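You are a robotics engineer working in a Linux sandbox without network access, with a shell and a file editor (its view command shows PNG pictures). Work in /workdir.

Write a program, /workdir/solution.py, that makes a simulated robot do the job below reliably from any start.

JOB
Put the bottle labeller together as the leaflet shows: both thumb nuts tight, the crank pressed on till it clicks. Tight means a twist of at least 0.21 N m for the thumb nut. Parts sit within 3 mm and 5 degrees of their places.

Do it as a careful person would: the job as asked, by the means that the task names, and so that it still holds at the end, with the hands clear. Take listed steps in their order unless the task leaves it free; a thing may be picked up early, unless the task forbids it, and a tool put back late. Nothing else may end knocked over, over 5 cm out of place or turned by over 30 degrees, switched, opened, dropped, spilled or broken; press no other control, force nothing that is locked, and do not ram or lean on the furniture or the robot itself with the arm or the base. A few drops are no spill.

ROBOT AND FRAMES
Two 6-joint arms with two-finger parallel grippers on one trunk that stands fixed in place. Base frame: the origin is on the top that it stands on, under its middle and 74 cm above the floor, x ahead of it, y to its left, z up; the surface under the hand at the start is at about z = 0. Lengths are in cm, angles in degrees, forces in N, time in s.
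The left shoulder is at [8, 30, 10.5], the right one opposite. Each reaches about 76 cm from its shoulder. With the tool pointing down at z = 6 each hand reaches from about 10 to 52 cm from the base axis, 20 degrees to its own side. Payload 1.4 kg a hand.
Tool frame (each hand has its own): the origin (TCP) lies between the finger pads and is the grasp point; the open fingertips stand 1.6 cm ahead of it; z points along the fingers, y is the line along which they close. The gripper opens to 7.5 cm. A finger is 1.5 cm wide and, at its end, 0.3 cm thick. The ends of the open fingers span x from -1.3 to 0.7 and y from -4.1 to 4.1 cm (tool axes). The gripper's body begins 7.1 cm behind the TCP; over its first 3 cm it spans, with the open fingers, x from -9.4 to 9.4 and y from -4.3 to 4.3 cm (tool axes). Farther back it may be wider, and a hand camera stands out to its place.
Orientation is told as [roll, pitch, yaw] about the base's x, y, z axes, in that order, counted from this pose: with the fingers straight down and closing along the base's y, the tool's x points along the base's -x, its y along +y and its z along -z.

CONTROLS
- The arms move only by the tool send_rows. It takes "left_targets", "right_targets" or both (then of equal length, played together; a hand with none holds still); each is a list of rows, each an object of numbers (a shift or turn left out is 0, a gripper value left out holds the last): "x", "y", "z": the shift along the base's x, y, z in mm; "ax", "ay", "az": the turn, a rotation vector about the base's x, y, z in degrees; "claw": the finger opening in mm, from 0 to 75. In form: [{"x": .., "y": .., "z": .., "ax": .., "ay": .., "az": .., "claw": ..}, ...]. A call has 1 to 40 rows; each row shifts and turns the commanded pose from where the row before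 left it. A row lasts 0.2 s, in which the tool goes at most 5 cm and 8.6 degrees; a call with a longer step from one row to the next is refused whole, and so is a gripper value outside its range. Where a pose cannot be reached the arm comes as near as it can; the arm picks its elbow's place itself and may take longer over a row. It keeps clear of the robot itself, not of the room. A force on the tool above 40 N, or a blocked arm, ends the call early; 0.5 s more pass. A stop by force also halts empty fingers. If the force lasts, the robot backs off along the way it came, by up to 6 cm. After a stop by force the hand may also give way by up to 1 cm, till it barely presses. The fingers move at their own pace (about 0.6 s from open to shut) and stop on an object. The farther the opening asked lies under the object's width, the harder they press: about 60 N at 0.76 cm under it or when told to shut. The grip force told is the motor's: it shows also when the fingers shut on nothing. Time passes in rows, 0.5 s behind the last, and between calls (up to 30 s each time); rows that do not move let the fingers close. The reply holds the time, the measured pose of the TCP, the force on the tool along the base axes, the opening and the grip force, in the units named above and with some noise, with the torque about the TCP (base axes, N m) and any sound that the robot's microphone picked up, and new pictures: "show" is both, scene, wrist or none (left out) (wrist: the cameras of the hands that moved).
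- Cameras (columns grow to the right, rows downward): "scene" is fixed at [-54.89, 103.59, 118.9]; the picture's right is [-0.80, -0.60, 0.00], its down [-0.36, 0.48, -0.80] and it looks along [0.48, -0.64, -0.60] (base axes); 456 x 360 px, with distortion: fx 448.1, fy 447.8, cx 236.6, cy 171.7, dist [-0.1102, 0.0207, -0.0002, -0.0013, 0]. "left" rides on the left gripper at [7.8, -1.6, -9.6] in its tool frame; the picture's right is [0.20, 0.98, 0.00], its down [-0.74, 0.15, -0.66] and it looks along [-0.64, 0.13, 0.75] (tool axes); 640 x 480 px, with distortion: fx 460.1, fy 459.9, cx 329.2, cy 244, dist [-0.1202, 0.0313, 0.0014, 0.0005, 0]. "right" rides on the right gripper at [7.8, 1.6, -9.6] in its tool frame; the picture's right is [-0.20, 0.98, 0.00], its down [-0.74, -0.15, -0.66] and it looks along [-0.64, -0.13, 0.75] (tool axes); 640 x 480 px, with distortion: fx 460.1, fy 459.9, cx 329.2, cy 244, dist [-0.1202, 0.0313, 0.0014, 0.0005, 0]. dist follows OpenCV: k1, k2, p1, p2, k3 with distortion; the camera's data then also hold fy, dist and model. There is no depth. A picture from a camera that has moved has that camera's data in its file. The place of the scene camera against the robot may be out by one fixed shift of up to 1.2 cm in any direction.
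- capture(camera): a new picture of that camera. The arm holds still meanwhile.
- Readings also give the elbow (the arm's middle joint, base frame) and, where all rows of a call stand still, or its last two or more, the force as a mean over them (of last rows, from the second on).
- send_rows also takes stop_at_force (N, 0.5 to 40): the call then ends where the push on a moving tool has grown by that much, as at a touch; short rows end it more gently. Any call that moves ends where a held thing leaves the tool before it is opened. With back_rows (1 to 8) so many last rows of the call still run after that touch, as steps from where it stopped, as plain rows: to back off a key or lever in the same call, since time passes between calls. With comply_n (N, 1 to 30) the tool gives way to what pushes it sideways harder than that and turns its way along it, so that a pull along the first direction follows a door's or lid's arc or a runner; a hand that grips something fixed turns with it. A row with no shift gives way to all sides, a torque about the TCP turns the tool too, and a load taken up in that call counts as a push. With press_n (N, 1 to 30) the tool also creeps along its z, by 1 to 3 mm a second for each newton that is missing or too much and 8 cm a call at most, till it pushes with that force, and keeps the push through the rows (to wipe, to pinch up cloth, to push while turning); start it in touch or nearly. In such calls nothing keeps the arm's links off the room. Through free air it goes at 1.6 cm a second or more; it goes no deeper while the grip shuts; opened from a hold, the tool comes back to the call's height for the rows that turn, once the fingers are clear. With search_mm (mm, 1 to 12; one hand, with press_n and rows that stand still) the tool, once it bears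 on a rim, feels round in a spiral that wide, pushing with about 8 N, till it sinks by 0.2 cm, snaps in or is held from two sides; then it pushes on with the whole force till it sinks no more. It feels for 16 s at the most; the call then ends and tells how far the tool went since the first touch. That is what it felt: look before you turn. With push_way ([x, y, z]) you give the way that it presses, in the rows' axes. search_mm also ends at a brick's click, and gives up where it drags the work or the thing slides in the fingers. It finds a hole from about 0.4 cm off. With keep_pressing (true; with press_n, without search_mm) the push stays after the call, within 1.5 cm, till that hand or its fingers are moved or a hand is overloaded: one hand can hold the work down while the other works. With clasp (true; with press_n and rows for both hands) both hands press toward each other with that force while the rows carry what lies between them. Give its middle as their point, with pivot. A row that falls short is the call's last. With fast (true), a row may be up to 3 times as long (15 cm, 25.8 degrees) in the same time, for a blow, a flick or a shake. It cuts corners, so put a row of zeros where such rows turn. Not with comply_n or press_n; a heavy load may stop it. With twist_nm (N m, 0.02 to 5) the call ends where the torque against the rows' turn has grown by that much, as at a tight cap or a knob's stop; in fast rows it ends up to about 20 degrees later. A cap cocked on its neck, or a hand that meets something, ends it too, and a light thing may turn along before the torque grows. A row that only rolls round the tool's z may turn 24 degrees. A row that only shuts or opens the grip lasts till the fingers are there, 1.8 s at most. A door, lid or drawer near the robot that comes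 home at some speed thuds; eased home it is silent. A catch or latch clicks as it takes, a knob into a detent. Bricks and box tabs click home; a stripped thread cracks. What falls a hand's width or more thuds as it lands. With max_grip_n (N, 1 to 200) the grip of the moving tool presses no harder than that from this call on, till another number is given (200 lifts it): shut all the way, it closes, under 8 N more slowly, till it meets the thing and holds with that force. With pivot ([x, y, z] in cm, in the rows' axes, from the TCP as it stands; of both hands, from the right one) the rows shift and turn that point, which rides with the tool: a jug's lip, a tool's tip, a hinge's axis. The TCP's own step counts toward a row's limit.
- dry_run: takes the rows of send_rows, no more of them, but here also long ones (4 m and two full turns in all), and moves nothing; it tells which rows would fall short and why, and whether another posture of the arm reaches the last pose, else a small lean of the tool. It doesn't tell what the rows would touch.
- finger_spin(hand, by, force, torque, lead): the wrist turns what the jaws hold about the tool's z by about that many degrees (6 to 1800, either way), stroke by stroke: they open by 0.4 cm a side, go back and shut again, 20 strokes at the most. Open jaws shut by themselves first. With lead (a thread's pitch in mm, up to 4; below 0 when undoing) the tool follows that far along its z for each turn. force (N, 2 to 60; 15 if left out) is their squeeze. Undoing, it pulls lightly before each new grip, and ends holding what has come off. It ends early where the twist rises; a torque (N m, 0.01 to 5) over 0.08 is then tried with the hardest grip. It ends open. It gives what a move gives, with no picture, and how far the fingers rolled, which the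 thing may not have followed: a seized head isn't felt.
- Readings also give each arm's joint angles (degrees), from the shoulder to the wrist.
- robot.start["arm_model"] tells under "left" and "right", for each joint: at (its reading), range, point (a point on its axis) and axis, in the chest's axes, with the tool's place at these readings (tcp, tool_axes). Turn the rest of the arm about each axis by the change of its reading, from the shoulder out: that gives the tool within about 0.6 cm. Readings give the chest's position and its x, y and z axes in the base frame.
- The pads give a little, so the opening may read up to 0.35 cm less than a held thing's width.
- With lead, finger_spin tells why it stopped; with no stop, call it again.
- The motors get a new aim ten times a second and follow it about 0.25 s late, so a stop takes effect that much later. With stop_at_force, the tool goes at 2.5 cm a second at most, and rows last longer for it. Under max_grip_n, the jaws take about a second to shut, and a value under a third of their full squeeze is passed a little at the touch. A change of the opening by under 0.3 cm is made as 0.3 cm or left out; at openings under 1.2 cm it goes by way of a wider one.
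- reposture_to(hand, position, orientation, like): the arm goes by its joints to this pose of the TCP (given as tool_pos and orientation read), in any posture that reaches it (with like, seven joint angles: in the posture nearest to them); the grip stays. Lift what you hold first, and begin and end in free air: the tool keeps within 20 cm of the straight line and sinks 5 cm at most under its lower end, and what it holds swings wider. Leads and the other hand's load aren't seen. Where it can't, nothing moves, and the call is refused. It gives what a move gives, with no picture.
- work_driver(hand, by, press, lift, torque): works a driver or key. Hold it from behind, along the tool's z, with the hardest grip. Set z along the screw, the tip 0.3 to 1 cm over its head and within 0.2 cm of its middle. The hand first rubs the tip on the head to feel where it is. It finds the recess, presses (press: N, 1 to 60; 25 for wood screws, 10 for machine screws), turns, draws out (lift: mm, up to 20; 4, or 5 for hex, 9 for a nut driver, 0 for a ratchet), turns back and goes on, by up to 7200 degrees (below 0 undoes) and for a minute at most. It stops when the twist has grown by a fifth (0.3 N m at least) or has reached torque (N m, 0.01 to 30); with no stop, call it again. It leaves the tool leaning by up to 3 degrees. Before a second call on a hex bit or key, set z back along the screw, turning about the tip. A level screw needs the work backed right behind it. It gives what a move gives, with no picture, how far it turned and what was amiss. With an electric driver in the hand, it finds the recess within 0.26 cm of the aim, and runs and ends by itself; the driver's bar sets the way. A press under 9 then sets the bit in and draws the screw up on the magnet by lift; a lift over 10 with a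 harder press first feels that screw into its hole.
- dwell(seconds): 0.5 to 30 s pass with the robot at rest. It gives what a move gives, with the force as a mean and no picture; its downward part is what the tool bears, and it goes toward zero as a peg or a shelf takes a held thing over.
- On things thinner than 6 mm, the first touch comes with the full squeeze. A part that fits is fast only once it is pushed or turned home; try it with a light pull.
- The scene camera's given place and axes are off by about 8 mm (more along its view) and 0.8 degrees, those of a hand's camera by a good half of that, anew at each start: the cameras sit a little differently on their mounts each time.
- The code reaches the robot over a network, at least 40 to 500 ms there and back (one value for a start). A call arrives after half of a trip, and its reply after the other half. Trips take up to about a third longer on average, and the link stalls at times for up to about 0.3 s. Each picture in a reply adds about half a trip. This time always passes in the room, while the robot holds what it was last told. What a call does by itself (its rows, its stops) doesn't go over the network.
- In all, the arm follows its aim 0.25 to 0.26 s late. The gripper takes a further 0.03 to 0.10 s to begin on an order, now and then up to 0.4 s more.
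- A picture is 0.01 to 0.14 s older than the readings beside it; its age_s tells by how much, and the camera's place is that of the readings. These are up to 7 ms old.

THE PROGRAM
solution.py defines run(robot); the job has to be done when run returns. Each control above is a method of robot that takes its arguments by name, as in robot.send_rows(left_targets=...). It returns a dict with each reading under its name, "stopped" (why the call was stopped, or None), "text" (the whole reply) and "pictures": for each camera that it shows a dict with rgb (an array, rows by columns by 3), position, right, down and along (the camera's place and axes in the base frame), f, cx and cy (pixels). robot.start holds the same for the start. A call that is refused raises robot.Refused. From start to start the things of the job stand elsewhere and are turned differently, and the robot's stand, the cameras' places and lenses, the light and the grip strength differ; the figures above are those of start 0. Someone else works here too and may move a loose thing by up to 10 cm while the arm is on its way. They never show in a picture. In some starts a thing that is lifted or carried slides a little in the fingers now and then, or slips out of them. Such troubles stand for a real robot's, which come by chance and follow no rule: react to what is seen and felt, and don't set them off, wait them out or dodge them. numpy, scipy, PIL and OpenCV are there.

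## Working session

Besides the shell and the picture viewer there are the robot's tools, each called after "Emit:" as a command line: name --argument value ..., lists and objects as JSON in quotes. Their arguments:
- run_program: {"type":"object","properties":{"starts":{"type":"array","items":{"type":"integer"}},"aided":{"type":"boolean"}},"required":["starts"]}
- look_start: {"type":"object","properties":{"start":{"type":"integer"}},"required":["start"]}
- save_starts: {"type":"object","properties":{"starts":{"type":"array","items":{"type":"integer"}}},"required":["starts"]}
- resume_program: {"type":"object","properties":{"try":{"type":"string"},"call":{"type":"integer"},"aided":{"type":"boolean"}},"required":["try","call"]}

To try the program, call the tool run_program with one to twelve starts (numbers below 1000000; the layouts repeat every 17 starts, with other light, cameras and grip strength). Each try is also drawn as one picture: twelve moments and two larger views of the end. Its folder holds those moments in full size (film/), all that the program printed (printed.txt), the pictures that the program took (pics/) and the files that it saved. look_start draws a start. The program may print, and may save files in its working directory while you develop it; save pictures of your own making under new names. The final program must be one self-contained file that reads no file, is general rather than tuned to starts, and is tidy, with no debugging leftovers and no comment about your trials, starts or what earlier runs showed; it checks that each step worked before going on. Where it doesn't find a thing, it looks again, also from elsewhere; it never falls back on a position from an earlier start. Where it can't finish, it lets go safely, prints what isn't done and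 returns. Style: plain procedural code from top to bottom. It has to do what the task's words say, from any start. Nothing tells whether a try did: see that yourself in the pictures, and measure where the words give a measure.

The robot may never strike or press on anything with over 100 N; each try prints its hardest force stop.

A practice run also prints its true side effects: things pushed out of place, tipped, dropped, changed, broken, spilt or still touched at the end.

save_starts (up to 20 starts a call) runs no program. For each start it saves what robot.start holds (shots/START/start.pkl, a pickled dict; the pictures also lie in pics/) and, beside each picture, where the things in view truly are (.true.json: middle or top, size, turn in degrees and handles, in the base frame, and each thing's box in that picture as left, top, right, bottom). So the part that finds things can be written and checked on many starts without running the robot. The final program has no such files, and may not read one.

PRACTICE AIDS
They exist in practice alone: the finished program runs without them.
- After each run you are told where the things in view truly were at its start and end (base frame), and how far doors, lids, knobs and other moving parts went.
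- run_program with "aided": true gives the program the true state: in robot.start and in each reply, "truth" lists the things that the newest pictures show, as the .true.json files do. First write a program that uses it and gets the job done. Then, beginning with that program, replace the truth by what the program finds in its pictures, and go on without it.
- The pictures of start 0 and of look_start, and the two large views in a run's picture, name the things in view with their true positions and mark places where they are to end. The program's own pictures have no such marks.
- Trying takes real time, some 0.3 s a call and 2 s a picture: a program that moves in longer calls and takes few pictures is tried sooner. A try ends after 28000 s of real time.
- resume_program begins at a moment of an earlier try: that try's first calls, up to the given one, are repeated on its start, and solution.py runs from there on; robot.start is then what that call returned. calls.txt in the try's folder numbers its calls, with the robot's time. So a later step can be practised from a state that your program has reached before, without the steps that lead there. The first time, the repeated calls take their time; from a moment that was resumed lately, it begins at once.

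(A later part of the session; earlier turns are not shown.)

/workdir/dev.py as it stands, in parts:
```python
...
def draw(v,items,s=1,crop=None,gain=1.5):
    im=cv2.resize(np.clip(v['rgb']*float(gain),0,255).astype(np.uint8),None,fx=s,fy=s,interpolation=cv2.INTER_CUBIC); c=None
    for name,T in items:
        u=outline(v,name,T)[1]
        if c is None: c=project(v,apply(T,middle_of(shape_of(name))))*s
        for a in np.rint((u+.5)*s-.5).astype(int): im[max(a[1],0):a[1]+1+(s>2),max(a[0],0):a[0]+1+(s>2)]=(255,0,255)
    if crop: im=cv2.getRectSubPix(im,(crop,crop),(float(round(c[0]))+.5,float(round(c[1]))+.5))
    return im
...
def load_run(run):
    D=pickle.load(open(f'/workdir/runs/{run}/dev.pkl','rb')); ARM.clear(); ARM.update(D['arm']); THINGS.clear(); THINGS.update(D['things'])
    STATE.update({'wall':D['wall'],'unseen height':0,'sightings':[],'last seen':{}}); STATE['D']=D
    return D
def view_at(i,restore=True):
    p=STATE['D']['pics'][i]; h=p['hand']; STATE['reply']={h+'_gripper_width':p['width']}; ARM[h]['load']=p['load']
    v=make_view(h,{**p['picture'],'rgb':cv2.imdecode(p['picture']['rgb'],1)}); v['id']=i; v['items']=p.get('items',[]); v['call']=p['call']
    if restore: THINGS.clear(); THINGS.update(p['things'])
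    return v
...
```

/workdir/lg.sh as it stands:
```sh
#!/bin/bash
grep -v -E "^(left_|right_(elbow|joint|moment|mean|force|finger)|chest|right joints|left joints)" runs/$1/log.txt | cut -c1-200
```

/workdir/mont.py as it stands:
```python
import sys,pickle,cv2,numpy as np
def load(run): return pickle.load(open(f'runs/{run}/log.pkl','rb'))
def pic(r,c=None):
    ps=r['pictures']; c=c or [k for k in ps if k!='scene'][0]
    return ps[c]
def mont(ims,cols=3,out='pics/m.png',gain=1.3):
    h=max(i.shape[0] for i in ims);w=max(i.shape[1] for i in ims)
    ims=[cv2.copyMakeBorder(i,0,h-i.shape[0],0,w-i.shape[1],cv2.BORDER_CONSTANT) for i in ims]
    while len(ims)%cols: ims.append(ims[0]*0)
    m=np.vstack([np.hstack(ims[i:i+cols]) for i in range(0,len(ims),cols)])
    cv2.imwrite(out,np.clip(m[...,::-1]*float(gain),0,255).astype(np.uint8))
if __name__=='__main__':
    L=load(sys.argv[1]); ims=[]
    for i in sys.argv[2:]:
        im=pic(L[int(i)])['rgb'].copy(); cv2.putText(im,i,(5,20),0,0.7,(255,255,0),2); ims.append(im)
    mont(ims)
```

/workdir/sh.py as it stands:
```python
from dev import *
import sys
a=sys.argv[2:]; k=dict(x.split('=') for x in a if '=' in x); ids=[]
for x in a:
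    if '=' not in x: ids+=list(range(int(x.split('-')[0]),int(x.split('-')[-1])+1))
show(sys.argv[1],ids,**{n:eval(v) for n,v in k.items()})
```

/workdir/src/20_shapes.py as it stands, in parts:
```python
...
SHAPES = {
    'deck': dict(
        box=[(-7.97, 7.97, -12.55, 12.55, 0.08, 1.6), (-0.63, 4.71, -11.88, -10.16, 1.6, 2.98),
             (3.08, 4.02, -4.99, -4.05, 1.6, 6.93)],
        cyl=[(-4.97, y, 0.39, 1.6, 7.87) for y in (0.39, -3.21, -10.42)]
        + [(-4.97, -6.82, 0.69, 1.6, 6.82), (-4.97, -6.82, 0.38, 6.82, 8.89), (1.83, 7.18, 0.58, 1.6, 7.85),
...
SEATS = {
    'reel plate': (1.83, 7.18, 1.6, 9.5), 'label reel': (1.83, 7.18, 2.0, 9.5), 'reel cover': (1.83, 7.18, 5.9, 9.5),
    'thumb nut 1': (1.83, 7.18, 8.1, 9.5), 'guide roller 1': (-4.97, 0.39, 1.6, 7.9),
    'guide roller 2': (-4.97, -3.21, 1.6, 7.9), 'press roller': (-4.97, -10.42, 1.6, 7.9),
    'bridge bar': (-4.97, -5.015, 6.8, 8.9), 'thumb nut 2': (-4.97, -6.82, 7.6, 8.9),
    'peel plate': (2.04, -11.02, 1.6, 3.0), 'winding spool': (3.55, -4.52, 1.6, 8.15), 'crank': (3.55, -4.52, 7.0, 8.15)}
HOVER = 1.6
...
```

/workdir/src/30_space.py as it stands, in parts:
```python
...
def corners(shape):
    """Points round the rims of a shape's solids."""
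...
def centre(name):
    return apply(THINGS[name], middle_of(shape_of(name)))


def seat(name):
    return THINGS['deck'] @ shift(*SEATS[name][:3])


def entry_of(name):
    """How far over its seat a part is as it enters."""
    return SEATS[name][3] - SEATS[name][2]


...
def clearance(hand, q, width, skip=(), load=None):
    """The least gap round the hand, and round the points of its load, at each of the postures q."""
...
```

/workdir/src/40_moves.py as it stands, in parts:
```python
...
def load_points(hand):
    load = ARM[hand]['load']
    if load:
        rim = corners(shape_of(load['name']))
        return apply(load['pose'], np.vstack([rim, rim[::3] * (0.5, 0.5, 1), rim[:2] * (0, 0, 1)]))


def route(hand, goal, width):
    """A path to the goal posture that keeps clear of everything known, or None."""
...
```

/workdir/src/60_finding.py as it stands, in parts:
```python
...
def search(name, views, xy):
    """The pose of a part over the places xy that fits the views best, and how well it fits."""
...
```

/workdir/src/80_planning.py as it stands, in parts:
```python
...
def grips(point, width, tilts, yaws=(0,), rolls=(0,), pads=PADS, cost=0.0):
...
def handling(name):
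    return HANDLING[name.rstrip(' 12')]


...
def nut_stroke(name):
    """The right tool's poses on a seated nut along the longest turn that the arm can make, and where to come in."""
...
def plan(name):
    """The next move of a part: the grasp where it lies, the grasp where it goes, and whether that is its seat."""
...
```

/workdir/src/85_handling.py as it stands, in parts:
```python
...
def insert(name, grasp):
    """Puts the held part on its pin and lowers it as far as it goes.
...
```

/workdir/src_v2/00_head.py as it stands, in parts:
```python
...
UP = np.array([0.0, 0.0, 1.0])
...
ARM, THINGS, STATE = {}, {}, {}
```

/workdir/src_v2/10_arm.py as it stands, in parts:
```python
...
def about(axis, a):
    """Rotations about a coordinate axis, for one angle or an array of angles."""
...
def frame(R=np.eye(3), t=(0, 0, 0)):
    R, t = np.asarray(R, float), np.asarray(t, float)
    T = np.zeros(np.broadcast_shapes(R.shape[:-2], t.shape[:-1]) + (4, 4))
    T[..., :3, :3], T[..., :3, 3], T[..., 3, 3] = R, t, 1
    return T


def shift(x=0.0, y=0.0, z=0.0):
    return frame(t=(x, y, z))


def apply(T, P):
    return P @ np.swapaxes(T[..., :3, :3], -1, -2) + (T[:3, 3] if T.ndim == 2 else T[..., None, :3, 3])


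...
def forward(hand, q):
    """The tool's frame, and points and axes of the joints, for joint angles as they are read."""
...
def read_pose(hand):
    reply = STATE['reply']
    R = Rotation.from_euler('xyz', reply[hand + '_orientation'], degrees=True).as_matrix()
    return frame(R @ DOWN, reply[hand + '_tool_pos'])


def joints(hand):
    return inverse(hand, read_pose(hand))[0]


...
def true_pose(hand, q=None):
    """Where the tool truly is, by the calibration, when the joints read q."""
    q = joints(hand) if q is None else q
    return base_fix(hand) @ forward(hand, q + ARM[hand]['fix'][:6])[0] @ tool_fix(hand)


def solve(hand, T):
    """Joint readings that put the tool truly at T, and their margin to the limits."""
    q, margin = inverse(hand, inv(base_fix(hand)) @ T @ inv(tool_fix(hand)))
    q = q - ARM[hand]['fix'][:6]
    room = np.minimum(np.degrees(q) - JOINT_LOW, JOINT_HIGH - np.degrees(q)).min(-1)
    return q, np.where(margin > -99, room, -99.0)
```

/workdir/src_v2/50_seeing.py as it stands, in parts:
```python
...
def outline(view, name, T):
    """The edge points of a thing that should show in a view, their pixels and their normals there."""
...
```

```bash
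cd /workdir && cat > t31.py <<'E'
from dev import *
import sys
def snap(run,name):
    D=load_run(run); k=[k for k in D['snap'] if k[0]==name or str(k[1])==name][0]; S=pickle.loads(D['snap'][k])
    ARM.update(S['arm']); THINGS.clear(); THINGS.update(S['things']); STATE.update(S['state']); return D
if __name__=='__main__':
  for s in (102,104,107,109,111,115):
    snap('014_start%d'%s,'thumb nut 1'); name='thumb nut 1'
    print(s,'leaflet',centre('leaflet').round(1) if 'leaflet' in THINGS else None,'wall',round(STATE['wall'],1),'missing',[n for n in SEATS if n not in THINGS],len(nut_stroke(name)[0])*6)
    if s==111:
        print({k:centre(k).round(0).tolist() for k in THINGS})
        grip = handling(name)['grips'][0]
        tools = seat(name) @ frame(about(2, -np.radians(np.arange(0, 360, 12)))) @ grip['pose']
        q, margin = solve('right', frame(t=np.outer((0, 1.2, 4), UP))[:, None] @ tools)
        print(margin[:2].min(0).round()); print(clearance('right', q[0], grip['open'], [name, 'deck', 'reel cover', 'bridge bar']))
E
python t31.py; grep -n "shut(hand" src_v2/85*.py
```

```text
102 leaflet [60.4 -3.2 13.1] wall -63.3 missing [] 108
104 leaflet [60.6 -9.2 13.1] wall -60.0 missing [] 114
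107 leaflet [ 60.1 -12.8  13.2] wall -65.5 missing [] 240
109 leaflet [59.2 -7.8 13.1] wall -64.5 missing [] 240
111 leaflet [57.8  2.5 13.2] wall -60.0 missing [] 84
{'deck': [35.0, -15.0, 5.0], 'right board': [35.0, -44.0, 0.0], 'left board': [33.0, 13.0, 0.0], 'holders': [35.0, -45.0, 2.0], 'leaflet': [58.0, 3.0, 13.0], 'thumb nut 1': [27.0, 13.0, 1.0], 'press roller': [38.0, -51.0, 3.0], 'bridge bar': [26.0, -42.0, 2.0], 'thumb nut 2': [31.0, 8.0, 1.0], 'peel plate': [43.0, -53.0, 4.0], 'winding spool': [41.0, -39.0, 3.0], 'crank': [41.0, -31.0, 1.0], 'guide roller 1': [30.0, -38.0, 3.0], 'guide roller 2': [52.0, -41.0, 1.0], 'reel plate': [37.0, -8.0, 3.0], 'label reel': [37.0, -8.0, 4.0], 'reel cover': [37.0, -8.0, 7.0]}
[  3.   4.   5.   6.   7.   9.  10.   3. -10. -23. -36. -49. -63. -47. -34. -21.  -8.   5.  10.   9.   8.   6.   5.   4.   3.   2.   2.   2.   2.   2.]
[1.84 1.84 1.84 1.84 1.84 1.84 1.84 1.84 1.84 1.84 1.84 1.84 1.84 1.84 1.84 1.84 1.84 1.84 1.84 1.84 1.84 1.84 1.84 1.84 1.84 1.84 1.84 1.84 1.84 1.84]
115 leaflet [ 60.5 -12.1  13.2] wall -65.7 missing [] 240
22:def shut(hand, force):
52:    shut(hand, handling(name)['force'])
224:        shut(hand, 40 if seated else 8)
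```

```bash
cd /workdir && ./lg.sh 014_start104 | awk '$1>=1085' | grep -v -E " (lower|over|follow|deck) " | cut -c1-185 | head -90
```

```text
1085   2256 pinned winding spool free=0.71 score=0.71 off=[0.06 -0.06 0.00]
1085   2256 locate winding spool score=0.71 moved=[-1.8 0.8 1.1 -0.6 1.0 1.1] pic168
1085   2256 bore winding spool clear=[19.43 18.70 18.64 17.33 15.60 18.46 19.40 21.55 22.82 25.61 26.97 27.06 29.91 31.82 33.43 32.96 32.69 32.04 29.30 27.77 25.43 23.36 21.60 18.97 19.
1085   2256 check winding spool beside=0.02 over=-0.04 lean=0.09
1085   2256 mount crank real=1367.65
1092   2278 locate crank score=0.68 moved=[-1.4 -0.0 1.6 1.2 1.6 0.4] pic171
1092   2278 check crank beside=32.39 over=-7.28 lean=90.31
1092   2278 plan crank hand=right final=False costs=[0.60 0.68 0.00] tilts=[4.63 4.63] at=[33.29 -52.69 1.94]
1098   2294 approach crank score=0.60 moved=[0.8 0.9 0.8 -0.3 0.2 0.4] pic174
1105   2303 closed crank width=2.05 off=[0.06 0.00 -0.07] force=57.80
1108   2314 load crank share=0.58 count=155 all=[0.58 0.32 0.45 0.33 0.34 0.54 0.36 0.29] moved=[0.3 0.4 0.8 -0.2 0.4 0.3] pic175
1125   2346 locate crank score=0.63 moved=[0.0 -1.2 -0.2 -0.9 -1.0 0.6] pic176
1125   2346 check crank beside=22.53 over=-8.02 lean=89.09
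1125   2346 plan crank hand=right final=True costs=[1.03 0.93 2.29] tilts=[37.36 52.00] at=[18.05 -8.01 1.15]
1130   2354 approach crank score=0.66 moved=[0.1 0.4 0.6 0.1 -0.2 0.5] pic179
1137   2363 closed crank width=1.43 off=[0.01 0.00 -0.07] force=58.40
1143   2380 load crank share=0.75 count=113 all=[0.75 0.47 0.75 0.39 0.26 0.39 0.40 0.21] moved=[-0.9 0.3 0.7 0.2 -0.5 -0.1] pic180
1146   2383 load crank share=0.75 count=113 all=[0.75 0.47 0.65 0.37 0.33 0.45 0.40 0.22] moved=[-0.3 -0.1 0.3 0.1 0.1 -0.1] pic181
1157   2398 wiggle  radius=0.25 went=[-0.1 -0.2 -8.4 -0.2 -0.0 -0.3] force=[-0.40 2.10 -1.80]
1169   2419 pinned crank free=0.61 score=0.38 off=[0.19 0.18 0.10]
1169   2419 locate crank score=0.61 moved=[2.0 -1.0 -1.4 -0.7 6.5 3.6] pic182
1169   2419 check crank beside=0.19 over=0.18 lean=5.59
1169   2419 crank crank angle=-11.90 options=[-0.41 -0.32 -10.82 -9.23]
1174   2427 approach crank score=0.65 moved=[-1.3 -0.4 -0.5 0.2 0.1 -0.1] pic185
1181   2436 closed crank width=2.30 off=[-0.02 0.00 -0.00] force=58.50
1182   2438 turn  ran=True went=[-0.6 0.4 0.8 0.6 -0.3 5.3] moment=[0.01 -0.02 -0.03] force=[-1.70 0.10 0.10] width=2.30
1183   2438 load crank share=0.59 count=128 all=[0.59 0.52 0.39 0.38 0.40 0.46 0.33 0.35] moved=[-0.7 -0.2 -0.3 0.1 0.7 0.2] pic186
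1184   2438 load crank share=0.61 count=130 all=[0.61 0.33 0.37 0.39 0.39 0.46 0.42 0.42] moved=[-0.0 -0.0 0.0 -0.2 0.1 0.1] pic187
1185   2438 load crank share=0.60 count=130 all=[0.60 0.32 0.36 0.38 0.41 0.46 0.39 0.39] moved=[-0.1 0.0 0.1 -0.1 -0.0 0.0] pic188
1194   2455 pinned crank free=0.61 score=0.41 off=[0.19 0.24 0.10]
1194   2455 locate crank score=0.61 moved=[0.7 -0.1 0.3 -0.5 -0.2 -0.5] pic189
1194   2455 check crank beside=0.19 over=0.24 lean=5.68
1194   2455 crank crank angle=-7.50 options=[-0.47 -0.40 -10.92 -9.92]
1196 ! {'right hand out of reach, approached as far as the arm can': 'row 20 (row 20: joint 4 at its end (1 is at the shoulder); short by 0.5 cm and 4.0 degrees)'}
1196   2462 trouble  text=the right hand was stopped on its way | None
1199   2467 mount crank real=1484.59
1207   2483 pinned crank free=0.62 score=0.38 off=[0.19 0.16 0.10]
1207   2483 locate crank score=0.62 moved=[-0.0 -0.0 -0.8 0.1 -0.1 -0.2] pic192
1207   2483 check crank beside=0.19 over=0.16 lean=5.55
1207   2483 crank crank angle=-7.64 options=[-0.35 -0.28 -10.92 -9.90]
1209 ! {'right hand out of reach, approached as far as the arm can': 'row 24 (row 24: joint 4 at its end (1 is at the shoulder); short by 0.3 cm and 4.0 degrees)'}
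1209   2491 trouble  text=the right hand was stopped on its way | None
1212   2496 mount crank real=1496.57
1220   2514 pinned crank free=0.62 score=0.34 off=[0.17 0.16 0.10]
1220   2514 locate crank score=0.62 moved=[-0.1 0.4 -0.1 0.1 0.1 -0.0] pic195
1220   2514 check crank beside=0.17 over=0.16 lean=5.66
1220   2514 crank crank angle=-7.66 options=[-0.36 -0.29 -10.95 -9.92]
1225   2525 approach crank score=0.64 moved=[-1.2 -0.5 -0.4 0.2 0.1 -0.0] pic198
1232   2534 closed crank width=2.30 off=[-0.05 0.00 0.04] force=58.30
1233   2535 turn  ran=True went=[-0.5 0.6 0.0 0.6 -0.2 3.4] moment=[0.01 -0.01 -0.05] force=[0.30 0.90 -0.40] width=2.30
1234   2535 load crank share=0.62 count=119 all=[0.62 0.34 0.41 0.40 0.36 0.43 0.46 0.34] moved=[-0.2 -0.2 -0.4 0.3 0.2 -0.3] pic199
1235   2535 load crank share=0.61 count=119 all=[0.61 0.34 0.39 0.46 0.33 0.43 0.45 0.41] moved=[0.0 -0.1 -0.0 0.1 -0.0 -0.1] pic200
1236   2535 load crank share=0.60 count=119 all=[0.60 0.32 0.40 0.38 0.35 0.44 0.43 0.36] moved=[0.0 -0.0 -0.0 0.1 0.1 -0.0] pic201
1245   2556 pinned crank free=0.62 score=0.39 off=[0.20 0.15 0.10]
1245   2556 locate crank score=0.62 moved=[1.6 -0.5 0.0 -0.1 -0.3 0.3] pic202
1245   2556 check crank beside=0.20 over=0.15 lean=5.44
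1245   2556 crank crank angle=-3.51 options=[-0.28 -0.24 -10.98 -10.51]
1250   2565 approach crank score=0.63 moved=[-1.1 -0.6 -0.5 0.2 0.1 -0.1] pic205
1257   2574 closed crank width=2.30 off=[0.00 -0.00 -0.03] force=57.60
1258   2575 turn  ran=True went=[-0.2 0.0 0.0 0.4 0.1 1.3] moment=[-0.05 0.01 -0.03] force=[0.40 0.10 0.20] width=2.30
1259   2575 load crank share=0.59 count=121 all=[0.59 0.56 0.45 0.40 0.35 0.45 0.38 0.37] moved=[-0.4 -0.1 -0.2 0.1 0.3 -0.2] pic206
1260   2575 load crank share=0.59 count=123 all=[0.59 0.31 0.39 0.40 0.33 0.45 0.41 0.36] moved=[-0.0 -0.0 0.0 0.0 0.0 -0.0] pic207
1261   2575 load crank share=0.61 count=122 all=[0.61 0.34 0.35 0.41 0.34 0.45 0.41 0.37] moved=[0.0 -0.1 0.0 0.1 0.0 -0.0] pic208
1270   2594 pinned crank free=0.62 score=0.42 off=[0.20 0.23 0.10]
1270   2594 locate crank score=0.62 moved=[0.9 1.0 1.1 -0.8 -0.1 -0.5] pic209
1270   2594 check crank beside=0.20 over=0.23 lean=5.79
1270   2594 crank crank angle=-2.56 options=[-0.43 -0.40 -10.99 -10.65]
1272 ! {'right hand out of reach, approached as far as the arm can': 'row 27 (row 27: joint 4 at its end (1 is at the shoulder); short by 0.3 cm and 3.0 degrees)'}
1272   2603 trouble  text=the right hand was stopped on its way | None
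1275   2608 mount crank real=1551.33
1283   2625 pinned crank free=0.59 score=0.42 off=[0.24 0.27 0.10]
1283   2625 locate crank score=0.59 moved=[0.3 -0.4 0.4 0.8 -0.1 0.1] pic212
1283   2625 check crank beside=0.24 over=0.27 lean=5.77
1283   2625 crank crank angle=-2.35 options=[-0.35 -0.32 -11.05 -10.74]
1285 ! {'right hand out of reach, approached as far as the arm can': 'row 28 (row 28: joint 4 at its end (1 is at the shoulder); short by 0.2 cm and 3.0 degrees)'}
1285   2634 trouble  text=the right hand was stopped on its way | None
1288   2638 mount crank real=1564.40
1296   2658 pinned crank free=0.62 score=0.39 off=[0.19 0.24 0.09]
1296   2658 locate crank score=0.62 moved=[-0.5 0.2 -0.2 -0.5 -0.3 0.2] pic215
1296   2658 check crank beside=0.19 over=0.24 lean=5.39
1296   2658 crank crank angle=-2.20 options=[-0.31 -0.29 -10.98 -10.68]
1301   2665 approach crank score=0.63 moved=[-1.8 0.1 -1.1 0.2 0.2 -0.0] pic218
1308   2674 closed crank width=2.30 off=[-0.06 -0.00 -0.05] force=58.20
1309   2675 turn  ran=True went=[-0.4 0.1 -0.0 -0.0 -0.0 0.5] moment=[-0.02 -0.02 -0.01] force=[0.30 0.50 -0.80] width=2.30
1310   2675 load crank share=0.62 count=121 all=[0.62 0.50 0.47 0.39 0.35 0.42 0.40 0.35] moved=[-0.5 -0.1 -0.3 0.1 0.8 -0.1] pic219
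1311   2675 load crank share=0.62 count=121 all=[0.62 0.32 0.39 0.40 0.34 0.46 0.41 0.39] moved=[-0.2 -0.0 0.2 -0.0 -0.2 -0.0] pic220
1312   2675 load crank share=0.61 count=121 all=[0.61 0.37 0.42 0.45 0.35 0.45 0.41 0.39] moved=[-0.1 -0.0 0.1 0.0 -0.1 0.0] pic221
1321   2695 pinned crank free=0.61 score=0.38 off=[0.25 0.14 0.11]
1321   2695 locate crank score=0.61 moved=[1.7 -0.9 0.1 0.4 0.2 -0.4] pic222
1321   2695 check crank beside=0.25 over=0.14 lean=6.24
```

```bash
cd /workdir && python - <<'E'
from t31 import *
S=pickle.load(open('shots/0/start.pkl','rb')); print(S['arm_model']['right']['range'], S['arm_model']['right']['at'])
for s in (102,104,107,109,111,115):
    D=snap('014_start%d'%s,'thumb nut 1'); print(s,'fix',np.degrees(ARM['right']['fix'][:6]).round(1),ARM['right']['fix'][6:9],np.degrees(ARM['right']['fix'][9:12]))
    d=[]
    for r in D['log']:
        if r['args'].get('twist_nm') and 'right_tool_pos' in r['reply']:
            STATE['reply']=r['reply']; 
    for a,b in zip(D['log'][:-1],D['log'][1:]):
        if a['args'].get('twist_nm'):
            STATE['reply']=a['reply']; d.append(np.r_[np.degrees(b['aim']['right']-joints('right')),(forward('right',b['aim']['right'])[0]-read_pose('right'))[:3,3]])
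    print('   aim-read',np.mean(d,0))
    name='thumb nut 1'
    for tilt in (0,-6,6,-12,12):
        g=grips((0,0,1.05),2.96,(tilt,))[0]
        tools = seat(name) @ frame(about(2, -np.radians(np.arange(0, 360, 15)))) @ g['pose']
        q, margin = solve('right', shift(z=1.0) @ tools)
        if s in(111,): print(tilt,margin.round())
E
```

```text
[[-148.0, 173.0], [-88.0, 118.0], [0.0, 0.0], [2.0, 175.0], [-88.0, 88.0], [2.0, 178.0], [-118.0, 118.0]] [-48.98, 3.92, 0.0, 101.83, 73.98, 90.54, -48.83]
102 fix [-0.3  0.6 -0.4 -0.3 -1.6 -1.8] [-0.08 -0.19  0.23] [-0.08 -0.78  0.1 ]
   aim-read [  5.55  -0.64   0.5    0.13   0.61 -53.64  -0.15   0.1    0.03]
104 fix [ 0.  -0.2 -0.3 -0.1 -0.4  1.7] [-0.16 -0.23 -0.11] [-0.1  -0.09  0.13]
   aim-read [ 0.1  -0.62  0.45 -0.24  0.22  0.41 -0.05 -0.05  0.09]
107 fix [-1.2  0.6 -0.1  3.8  0.1 -2.3] [0.79 0.45 0.13] [ 0.04 -0.87  0.64]
   aim-read [ 0.42 -0.05 -0.24  0.1   0.15  0.94  0.01  0.21  0.13]
109 fix [-0.4  0.8 -0.2  0.8 -0.9 -1.8] [ 0.12 -0.11  0.32] [ 0.04 -0.89  0.4 ]
   aim-read [  4.83  -0.85   0.78  -0.11   0.42 -54.65  -0.12  -0.13   0.01]
111 fix [ 0.   0.2 -0.5 -1.5 -2.2 -2.1] [-0.47 -0.61 -0.01] [-0.25 -0.37  0.17]
   aim-read [ 0.41 -0.43  0.48  0.69  0.14  1.43 -0.59 -0.1   0.15]
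0 [  3.   5.   6.   8.   9.  10.  -3. -20. -36. -53. -54. -37. -21.  -4.  11.   9.   8.   7.   5.   4.   3.   2.   2.   3.]
-6 [ 11.  11.  10.   9.   8.   7.  -6. -22. -37. -53. -55. -39. -23.  -7.   7.   8.   9.  10.  10.  11.  11.  12.  12.  11.]
6 [ -5.  -1.   2.   6.  10.  13.  -1. -18. -35. -52. -54. -36. -19.  -2.  14.  11.   7.   3.  -0.  -4.  -6.  -8.  -8.  -7.]
-12 [ 18.  16.  13.  10.   7.   4.  -9. -24. -39. -54. -55. -40. -25. -10.   3.   6.   9.  12.  15.  18.  19.  20.  20.  20.]
12 [-14.  -8.  -2.   4.  10.  16.   1. -16. -34. -52. -54. -35. -17.  -0.  16.  12.   6.  -0.  -6. -12. -18. -22. -23. -19.]
115 fix [ 0.3  0.3 -0.6  0.9  1.  -3.3] [0.1  0.04 0.05] [-0.02 -0.56  0.29]
   aim-read [  5.09  -1.44   0.98   0.26   0.21 -52.47  -0.47  -0.04   0.08]
```

```bash
cd /workdir && ./lg.sh 014_start109 | awk '$1>=1012' | grep -E " (crank crank|check|plan|trouble|wiggle|hop) |heard" | cut -c1-185 | head -40; echo; ./lg.sh 014_start102 | awk '$1>=57 && $1<=310' | grep -v -E " (lower|over|deck) " | cut -c1-200 | head -70
```

```text
1012   2017 check winding spool beside=0.02 over=-0.07 lean=0.02
1019   2038 check crank beside=26.75 over=-7.32 lean=89.31
1019   2038 plan crank hand=right final=True costs=[1.33 0.78 2.50] tilts=[27.86 62.00] at=[35.67 -44.61 1.88]
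1061   2101 check crank beside=0.15 over=0.22 lean=5.49
1061   2101 crank crank angle=-0.65 options=[-0.02 -0.02 -10.10 -10.02]
1086   2140 check crank beside=0.14 over=0.18 lean=5.62
1086   2140 crank crank angle=-0.75 options=[-0.01 -0.00 -10.08 -9.98]
1111   2185 check crank beside=0.20 over=0.28 lean=4.92
1111   2185 crank crank angle=-0.98 options=[0.14 0.15 -10.09 -9.96]
1135   2222 check crank beside=0.18 over=0.18 lean=5.59
1135   2222 crank crank angle=-1.37 options=[0.00 0.01 -10.15 -9.96]
1160   2264 check crank beside=0.19 over=0.16 lean=5.76
1160   2264 crank crank angle=-1.41 options=[-0.10 -0.09 -10.06 -9.87]
1184   2296 check crank beside=0.20 over=0.23 lean=5.57
1184   2296 crank crank angle=-1.42 options=[-0.08 -0.07 -10.09 -9.90]
1201   2318 trouble  text=the crank does not come to sit in its place | None
1213   2338 check crank beside=0.22 over=0.16 lean=6.01
1213   2338 crank crank angle=-1.32 options=[-0.16 -0.15 -10.12 -9.94]
1237   2376 check crank beside=0.20 over=0.16 lean=5.70
1237   2376 crank crank angle=-1.47 options=[-0.06 -0.04 -10.12 -9.92]
1262   2419 check crank beside=0.24 over=0.21 lean=5.53
1262   2419 crank crank angle=-1.08 options=[-0.03 -0.02 -10.15 -10.01]
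1286   2458 check crank beside=0.20 over=0.21 lean=5.78
1286   2458 crank crank angle=-1.27 options=[-0.06 -0.05 -10.16 -9.99]
1310   2496 check crank beside=0.27 over=0.21 lean=5.84
1310   2496 crank crank angle=-1.06 options=[-0.06 -0.05 -10.16 -10.02]
1334   2534 check crank beside=0.24 over=0.19 lean=5.66
1334   2534 crank crank angle=-0.70 options=[-0.01 -0.00 -10.13 -10.04]
1358   2571 check crank beside=0.21 over=0.11 lean=5.78
1358   2571 crank crank angle=-0.79 options=[-0.06 -0.05 -10.10 -9.99]
1375   2594 trouble  text=the crank does not come to sit in its place | None
1387   2626 check crank beside=0.21 over=0.22 lean=5.27
1387   2626 crank crank angle=-0.39 options=[0.09 0.09 -10.15 -10.10]
1411   2665 check crank beside=0.21 over=0.17 lean=5.49
1411   2665 crank crank angle=0.02 options=[0.04 0.04 -10.12 -10.12]
1442 ! {'heard': 'snap'}
1456   2729 check crank beside=0.01 over=0.03 lean=0.27

  57    149 found reel plate score=0.68 at=[48.25 25.79 1.77]
  57    149 found label reel score=0.78 at=[24.82 25.01 3.20]
  57    149 found reel cover score=0.78 at=[45.09 11.91 1.90]
  57    149 found thumb nut 1 score=0.73 at=[20.73 17.29 0.81]
  57    149 found press roller score=0.78 at=[24.00 -55.65 3.11]
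  57    149 found bridge bar score=0.66 at=[23.83 -44.12 1.81]
  57    149 found thumb nut 2 score=0.54 at=[38.59 28.31 0.96]
  57    149 found peel plate score=0.67 at=[41.00 -54.14 3.45]
  57    149 found winding spool score=0.69 at=[35.68 -42.98 3.39]
  57    149 found crank score=0.44 at=[46.57 -58.25 1.74]
  57    149 found guide roller 1 score=0.74 at=[33.95 -33.88 3.32]
  57    149 found guide roller 2 score=0.67 at=[48.66 -41.10 2.45]
  57    149 mount reel plate real=178.68
  64    199 locate reel plate score=0.01 moved=[-1.4 -0.1 0.6 -0.4 -2.9 0.0] pic27
  79    236 search reel plate score=0.75 at=[56.24 22.82 0.08]
  86    257 locate reel plate score=0.71 moved=[0.2 -0.1 1.1 -0.4 -0.2 -0.0] pic37
  86    257 check reel plate beside=36.53 over=-1.41 lean=0.00
  86    257 plan reel plate hand=left final=True costs=[0.48 0.45 1.70] tilts=[24.00 24.00] at=[56.26 22.81 1.29]
  91    269 approach reel plate score=0.73 moved=[-1.6 -2.1 0.2 0.1 -0.4 -0.0] pic40
  98    279 closed reel plate width=3.59 off=[0.03 0.00 0.07] force=35.90
  99    281 trouble  text=no free way for the left hand | None
 105    300 load reel plate share=0.72 count=281 all=[0.72 0.35 0.34 0.19 0.22 0.37 0.48 0.21] moved=[0.1 0.1 -0.4 -0.3 0.3 0.1] pic41
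 114    314 mount reel plate real=239.67
 122    350 locate reel plate score=0.63 moved=[-1.8 -0.3 0.1 0.1 -0.1 -0.0] pic42
 122    350 check reel plate beside=18.57 over=-1.65 lean=0.00
 122    350 plan reel plate hand=right final=True costs=[0.70 1.38 0.00] tilts=[0.26 0.26] at=[17.77 -8.14 1.06]
 127    357 approach reel plate score=0.74 moved=[-0.4 1.1 0.8 0.0 -0.1 -0.0] pic45
 134    368 closed reel plate width=3.61 off=[0.02 -0.00 -0.18] force=35.50
 139    377 load reel plate share=0.70 count=256 all=[0.70 0.40 0.69 0.32 0.33 0.54 0.51 0.30] moved=[-0.3 -0.1 0.5 0.3 -0.4 0.0] pic46
 142    380 load reel plate share=0.68 count=256 all=[0.68 0.45 0.56 0.30 0.30 0.53 0.51 0.35] moved=[-0.0 0.0 -0.0 0.0 0.1 0.0] pic47
 176    434 follow left board share=0.67 count=320 moved=[-0.7 -1.1 0.1 0.0 -0.0 -0.2]
 176    434 pinned reel plate free=0.75 score=0.74 off=[0.05 0.02 0.00]
 176    434 locate reel plate score=0.74 moved=[-1.0 1.6 -0.5 -0.9 1.5 0.0] pic48
 176    434 check reel plate beside=0.01 over=0.04 lean=0.29
 176    434 mount label reel real=287.46
 185    470 follow left board share=0.62 count=276 moved=[-1.2 2.5 0.8 0.0 0.0 -0.0]
 185    470 locate label reel score=0.73 moved=[-1.6 1.8 0.4 0.2 0.2 0.0] pic51
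 185    470 check label reel beside=35.03 over=-0.96 lean=0.45
 185    470 plan label reel hand=left final=True costs=[0.26 0.20 0.63] tilts=[29.55 30.00] at=[24.66 25.19 3.24]
 190    483 approach label reel score=0.76 moved=[1.1 -0.1 -0.5 -0.4 -0.2 -0.0] pic54
 197    495 closed label reel width=5.74 off=[-0.08 0.00 -0.18] force=16.70
 202    505 load label reel share=0.66 count=274 all=[0.66 0.39 0.32 0.19 0.29 0.35 0.42 0.27] moved=[-0.3 -0.0 0.8 -0.1 0.0 0.1] pic55
 205    508 load label reel share=0.68 count=274 all=[0.68 0.40 0.27 0.20 0.31 0.38 0.39 0.29] moved=[-0.3 0.1 0.3 -0.0 -0.1 0.0] pic56
 233    553 follow left board share=0.66 count=251 moved=[0.5 0.5 0.0 0.0 -0.0 0.2]
 233    553 pinned label reel free=0.59 score=0.79 off=[0.14 0.18 0.00]
 233    553 locate label reel score=0.79 moved=[-3.2 -2.5 -1.9 0.8 0.4 -0.0] pic57
 233    553 check label reel beside=0.00 over=0.12 lean=0.04
 233    553 mount reel cover real=335.11
 239    569 follow left board share=0.84 count=200 moved=[-0.4 0.8 1.1 0.0 0.0 -0.3]
 239    569 locate reel cover score=0.69 moved=[-0.9 0.3 1.7 0.2 0.2 -0.0] pic60
 239    569 check reel cover beside=21.49 over=-5.05 lean=0.06
 239    569 plan reel cover hand=left final=True costs=[0.33 0.50 1.70] tilts=[23.94 24.00] at=[45.00 11.94 2.07]
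 244    576 approach reel cover score=0.66 moved=[1.1 -0.1 0.8 0.0 -0.4 0.0] pic63
 251    587 closed reel cover width=2.46 off=[-0.16 0.00 -0.05] force=35.00
 256    596 load reel cover share=0.74 count=234 all=[0.74 0.34 0.43 0.19 0.29 0.46 0.32 0.25] moved=[0.2 0.0 1.2 -0.2 -0.6 0.1] pic64
 259    599 load reel cover share=0.74 count=234 all=[0.74 0.34 0.41 0.21 0.26 0.47 0.50 0.25] moved=[-0.0 0.0 0.1 -0.0 -0.0 0.0] pic65
 283    646 follow right board share=0.77 count=166 moved=[3.0 0.6 0.1 0.0 0.0 0.1]
 283    646 follow left board share=0.75 count=225 moved=[0.5 1.3 -0.3 0.0 -0.0 0.3]
 283    646 pinned reel cover free=0.72 score=0.72 off=[0.10 0.02 0.00]
 283    646 locate reel cover score=0.72 moved=[-0.1 -0.2 -0.4 -0.1 0.1 -0.0] pic66
 283    646 check reel cover beside=0.04 over=0.02 lean=0.20
 283    646 mount thumb nut 1 real=379.91
 289    666 follow left board share=0.62 count=271 moved=[-0.7 1.5 0.4 0.0 0.0 0.1]
 289    666 locate thumb nut 1 score=0.55 moved=[0.2 2.0 -0.4 3.3 -0.3 0.7] pic69
 289    666 check thumb nut 1 beside=29.69 over=-8.14 lean=11.84
 289    666 plan thumb nut 1 hand=left final=False costs=[0.97 0.41 1.20] tilts=[11.84 0.26] at=[20.75 17.49 0.77]
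 294    674 approach thumb nut 1 score=0.69 moved=[0.8 0.2 -0.5 -0.0 0.1 -0.0] pic72
 298 ! {'left hand out of reach, approached as far as the arm can': "row 2 (row 2: the arm would meet the robot's body; short by 0.3 cm and 0.0 degrees)"}
 298    680 trouble  text=the left hand was stopped | None
 302    686 mount thumb nut 1 real=394.27
```

```bash
cd /workdir && grep -h "would meet" runs/*/log.txt | cut -c1-200; ./lg.sh 014_start102 | awk '$1>=298 && $1<=345' | grep -v -E " (lower|over|deck|follow) " | cut -c1-200; cat > /tmp/t.py <<'E'
import sys; sys.path.insert(0,'/workdir')
from t31 import *
D=snap('014_start102','302')
for r in D['log']:
    if r['n'] in (297,298,299):
        STATE['reply']=r['reply']; q=joints('left'); print(r['n'],np.degrees(q).round(),np.degrees(r['aim']['left']).round(),r['reply']['left_tool_pos'],r['reply']['left_orientation'],r['reply']['left_force'],r['reply']['left_elbow'],clearance('left',q[None],4.2,['thumb nut 1','left board']))
        T,pts,ax=forward('left',q); print(pts.round(1)); print('cam',(T@ARM['left']['mount'])[:3,3], 'tail',apply(T,np.array([[-9.4,0,-8.]])))
print(ARM['left']['base'])
E
python /tmp/t.py
```

```text
 298 ! {'left hand out of reach, approached as far as the arm can': "row 2 (row 2: the arm would meet the robot's body; short by 0.3 cm and 0.0 degrees)"}
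 298 ! {'left hand out of reach, approached as far as the arm can': "row 2 (row 2: the arm would meet the robot's body; short by 0.3 cm and 0.0 degrees)"}
 298    680 trouble  text=the left hand was stopped | None
 302    686 mount thumb nut 1 real=394.27
 310    707 locate thumb nut 1 score=0.68 moved=[-0.8 0.6 0.4 -0.7 1.3 -0.1] pic73
 310    707 check thumb nut 1 beside=29.75 over=-8.15 lean=10.45
 310    707 plan thumb nut 1 hand=left final=False costs=[1.31 1.01 0.00] tilts=[10.46 0.26] at=[20.75 17.57 0.77]
 315    715 approach thumb nut 1 score=0.79 moved=[0.2 -0.6 -0.0 -0.1 0.0 -0.0] pic76
 322    726 closed thumb nut 1 width=2.88 off=[-0.03 -0.00 -0.02] force=33.90
 325    737 load thumb nut 1 share=0.58 count=63 all=[0.58 0.31 0.40 0.39 0.40 0.56 0.63 0.40] moved=[-0.2 0.1 0.5 0.0 1.7 -0.0] pic77
 341    784 locate thumb nut 1 score=0.65 moved=[-2.2 -1.7 0.7 0.4 0.4 -0.0] pic78
 341    784 check thumb nut 1 beside=16.84 over=-8.11 lean=0.00
 341    784 plan thumb nut 1 hand=right final=True costs=[0.90 0.00 0.00] tilts=[0.26 0.26] at=[19.70 -8.36 0.72]
297 [-66. -28. 150.  51. -10. 106.] [-66. -29. 149.  53. -11. 105.] [19.81, 16.84, 3.31] [3.9, 12.0, -171.1] [0.1, 0.0, 0.9] [1.8, 39.39, 33.9] [1.6]
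[[ 6.  30.  10.5]
 [ 6.8 28.2 10.5]
 [ 1.8 39.4 33.9]
 [11.6 17.6 26. ]
 [12.  16.8 18.6]
 [12.  16.8 18.6]]
cam [25.55 20.03 14.86] tail [[ 9.   15.7   9.16]]
298 [-66. -28. 150.  51. -10. 106.] [-66. -28. 150.  51. -11. 106.] [19.82, 16.87, 3.15] [3.9, 12.0, -171.0] [-0.2, 0.2, 0.3] [1.8, 39.39, 33.9] [1.44]
[[ 6.  30.  10.5]
 [ 6.8 28.2 10.5]
 [ 1.8 39.4 33.9]
 [11.6 17.6 25.8]
 [12.  16.8 18.5]
 [12.  16.8 18.5]]
cam [25.56 20.07 14.7 ] tail [[ 9.01 15.71  9.  ]]
299 [-66. -28. 150.  51. -10. 106.] [-66. -28. 150.  51. -10. 106.] [19.82, 16.88, 3.14] [3.9, 12.0, -171.0] [-0.7, 0.3, 1.9] [1.8, 39.39, 33.9] [1.43]
[[ 6.  30.  10.5]
 [ 6.8 28.2 10.5]
 [ 1.8 39.4 33.9]
 [11.6 17.6 25.8]
 [12.  16.8 18.5]
 [12.  16.8 18.5]]
cam [25.56 20.08 14.69] tail [[ 9.01 15.72  8.99]]
[ 6.01 29.99 10.52]
```

```bash
cd /workdir && cat > /tmp/t.py <<'E'
import sys; sys.path.insert(0,'/workdir')
from t31 import *
D=snap('014_start102','57')
v=view_at(40); T0=THINGS['reel plate']
p=D['pics'][41]
r=[r for r in D['log'] if r['n']==100][0]; r99=[r for r in D['log'] if r['n']==99][0]
STATE['reply']=r99['reply']
for h in ARM: ARM[h]['aim']=r['aim'][h]
ARM['left']['load']=None
m=plan('reel plate'); print(m[0],m[3]); del THINGS['reel plate']
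ARM['left']['load']=dict(name='reel plate',grip=m[1]['grip'],pose=inv(m[1]['grip']['pose']))
goal=solve('left',shift(z=entry_of('reel plate')+HOVER)@m[2]['tool'])[0]
for n in (98,99,100):
  q=[r for r in D['log'] if r['n']==n+1][0]['aim']['left']
  print(n,true_pose('left',q)[:3,3],np.degrees(q).round(),clearance('left',np.array([q,goal]),3.6,load=load_points('left')),clearance('left',np.array([q,goal]),3.6))
ARM['left']['aim']=[r for r in D['log'] if r['n']==100][0]['aim']['left']
print(route('left',goal,3.6) is None, np.degrees(goal).round())
print(THINGS['leaflet'], apply(THINGS['leaflet'],corners(SHAPES['leaflet'])).max(0))
E
python /tmp/t.py; python sh.py 014_start102 37 40 cols=2 allthings=True
```

```text
2.629801069242586 True
98 [56.04 22.89  3.56] [-6. 46. 61. 56. 20. 48.] [0.77 1.6 ] [0.87 3.05]
99 [56.04 22.89  5.56] [-6. 46. 57. 60. 20. 48.] [0.81 1.6 ] [0.98 3.05]
100 [56.04 22.89  5.56] [-6. 46. 57. 60. 20. 48.] [0.81 1.6 ] [0.98 3.05]
True [-51.  36.  55.  64.   4.   4.]
[[ 0.58 -0.02 -0.82 50.91]
 [ 0.01  1.   -0.02 -3.34]
 [ 0.82  0.    0.58  0.  ]
 [ 0.    0.    0.    1.  ]] [70.32 17.95 26.52]
```

View /workdir/pics/m.png

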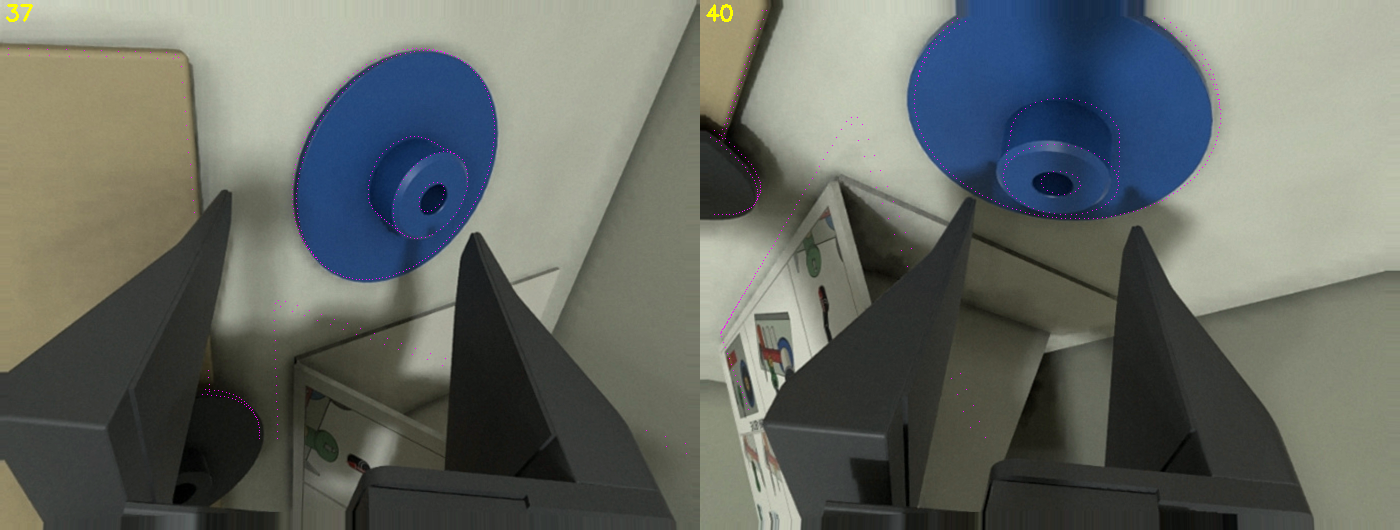

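```bash
cd /workdir && python - <<'E'
import re,glob,numpy as np
for pat in ('follow deck','follow right board','follow left board','deck deck'):
    rows=[]
    for f in glob.glob('runs/01[14]_*/log.txt'):
        for l in open(f):
            m=re.search(r'^ *(\d+).* '+pat+r' share=([\d.]+) count=(\d+)',l)
            if m and not('107' in f and int(m[1])>580): rows.append((float(m[2]),int(m[3]),f[5:18],m[1]))
    rows.sort(); print(pat,len(rows),np.percentile([r[0] for r in rows],[5,25,50,75]),rows[:7])
E
grep -h -E " (follow deck|deck deck)" runs/014_start107/log.txt | awk '$1>580' | cut -c1-100 | head -20
cat > /tmp/t.py <<'E'
import sys; sys.path.insert(0,'/workdir')
from t31 import *
D=snap('014_start102','57'); TH=dict(THINGS); ims=[]
for i in range(2,27):
    v=view_at(i,False); n=len(outline(v,'leaflet',THINGS['leaflet'])[0])
    if n>60: ims.append(cv2.resize(draw(v,[('leaflet',THINGS['leaflet'])],3,None,1.3),None,fx=.2,fy=.2,interpolation=cv2.INTER_AREA)); print(i,n)
mont(ims,4,gain=1)
E
python /tmp/t.py
```

```text
follow deck 193 [0.46 0.54 0.59 0.63] [(0.36, 226, '014_start109/', '746'), (0.38, 194, '011_start14/l', '1300'), (0.38, 250, '011_start14/l', '1719'), (0.38, 353, '011_start14/l', '1708'), (0.39, 326, '011_start14/l', '1056'), (0.41, 252, '011_start14/l', '1696'), (0.42, 238, '011_start14/l', '1675')]
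follow right board 112 [0.5755 0.65   0.71   0.7725] [(0.54, 214, '014_start115/', '940'), (0.54, 230, '014_start115/', '531'), (0.54, 357, '011_start1/lo', '585'), (0.55, 156, '011_start14/l', '1452'), (0.55, 194, '011_start14/l', '1213'), (0.57, 207, '014_start109/', '215'), (0.58, 164, '011_start1/lo', '117')]
follow left board 122 [0.62   0.68   0.75   0.8075] [(0.53, 184, '014_start102/', '1181'), (0.53, 225, '014_start109/', '120'), (0.55, 220, '011_start14/l', '687'), (0.58, 230, '014_start109/', '174'), (0.61, 307, '014_start107/', '259'), (0.62, 200, '014_start107/', '176'), (0.62, 224, '014_start111/', '251')]
deck deck 259 [0.449 0.56  0.62  0.68 ] [(0.3, 158, '011_start14/l', '1533'), (0.32, 121, '014_start104/', '1004'), (0.38, 361, '014_start111/', '191'), (0.39, 323, '014_start104/', '229'), (0.4, 53, '011_start1/lo', '1331'), (0.4, 336, '014_start104/', '232'), (0.41, 148, '014_start104/', '1001')]
 588   1316 follow deck share=0.32 count=1079 moved=[-0.4 -1.3 -1.2 -0.0 0.0 -0.3]
 605   1345 deck deck share=0.29 count=330 moved=[-1.8 1.8 1.1 0.0 0.0 -0.0] pic95
 608   1347 deck deck share=0.26 count=323 moved=[-1.9 1.5 1.0 -0.0 -0.0 -0.1] pic96
 716   1484 deck deck share=0.27 count=329 moved=[-1.5 0.2 -0.0 0.0 -0.0 0.0] pic97
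 719   1486 deck deck share=0.23 count=328 moved=[-1.1 0.3 0.1 0.0 -0.0 -0.1] pic98
 825   1635 follow deck share=0.34 count=312 moved=[-1.5 -1.3 0.2 0.0 0.0 -1.1]
 842   1661 deck deck share=0.25 count=330 moved=[-0.9 0.0 -0.2 0.0 0.0 -0.0] pic104
 845   1664 deck deck share=0.27 count=329 moved=[-1.8 0.5 0.0 0.0 -0.0 0.1] pic105
 955   1802 deck deck share=0.29 count=335 moved=[-1.9 -0.4 -0.6 -0.0 0.0 -0.0] pic106
 958   1805 deck deck share=0.25 count=329 moved=[-1.7 1.0 0.5 0.0 -0.0 0.0] pic107
1083   1980 follow deck share=0.32 count=460 moved=[-1.2 0.5 -0.4 -0.0 0.0 -1.0]
1101   2012 deck deck share=0.26 count=331 moved=[-1.2 1.1 0.7 -0.0 -0.0 -0.0] pic113
1104   2015 deck deck share=0.24 count=328 moved=[-0.7 0.6 0.3 0.0 0.0 -0.0] pic114
1207   2144 deck deck share=0.25 count=331 moved=[-1.4 0.2 -0.1 -0.0 -0.0 0.0] pic115
1210   2147 deck deck share=0.25 count=327 moved=[-1.8 0.5 0.1 -0.0 -0.0 0.0] pic116
1311   2276 deck deck share=0.27 count=332 moved=[-1.8 -0.1 -0.4 -0.0 0.0 -0.0] pic117
1314   2278 deck deck share=0.30 count=328 moved=[-2.5 0.6 -0.1 -0.0 0.0 0.1] pic118
1430   2435 follow deck share=0.35 count=297 moved=[-0.3 -1.1 -0.4 -0.0 -0.0 -0.9]
1447   2463 deck deck share=0.27 count=332 moved=[-2.1 1.0 0.5 0.0 0.0 0.0] pic124
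1450   2466 deck deck share=0.26 count=333 moved=[-2.1 1.1 0.6 0.0 -0.0 0.0] pic125
2 142
4 174
8 107
13 75
14 77
16 147
20 63
26 68
```

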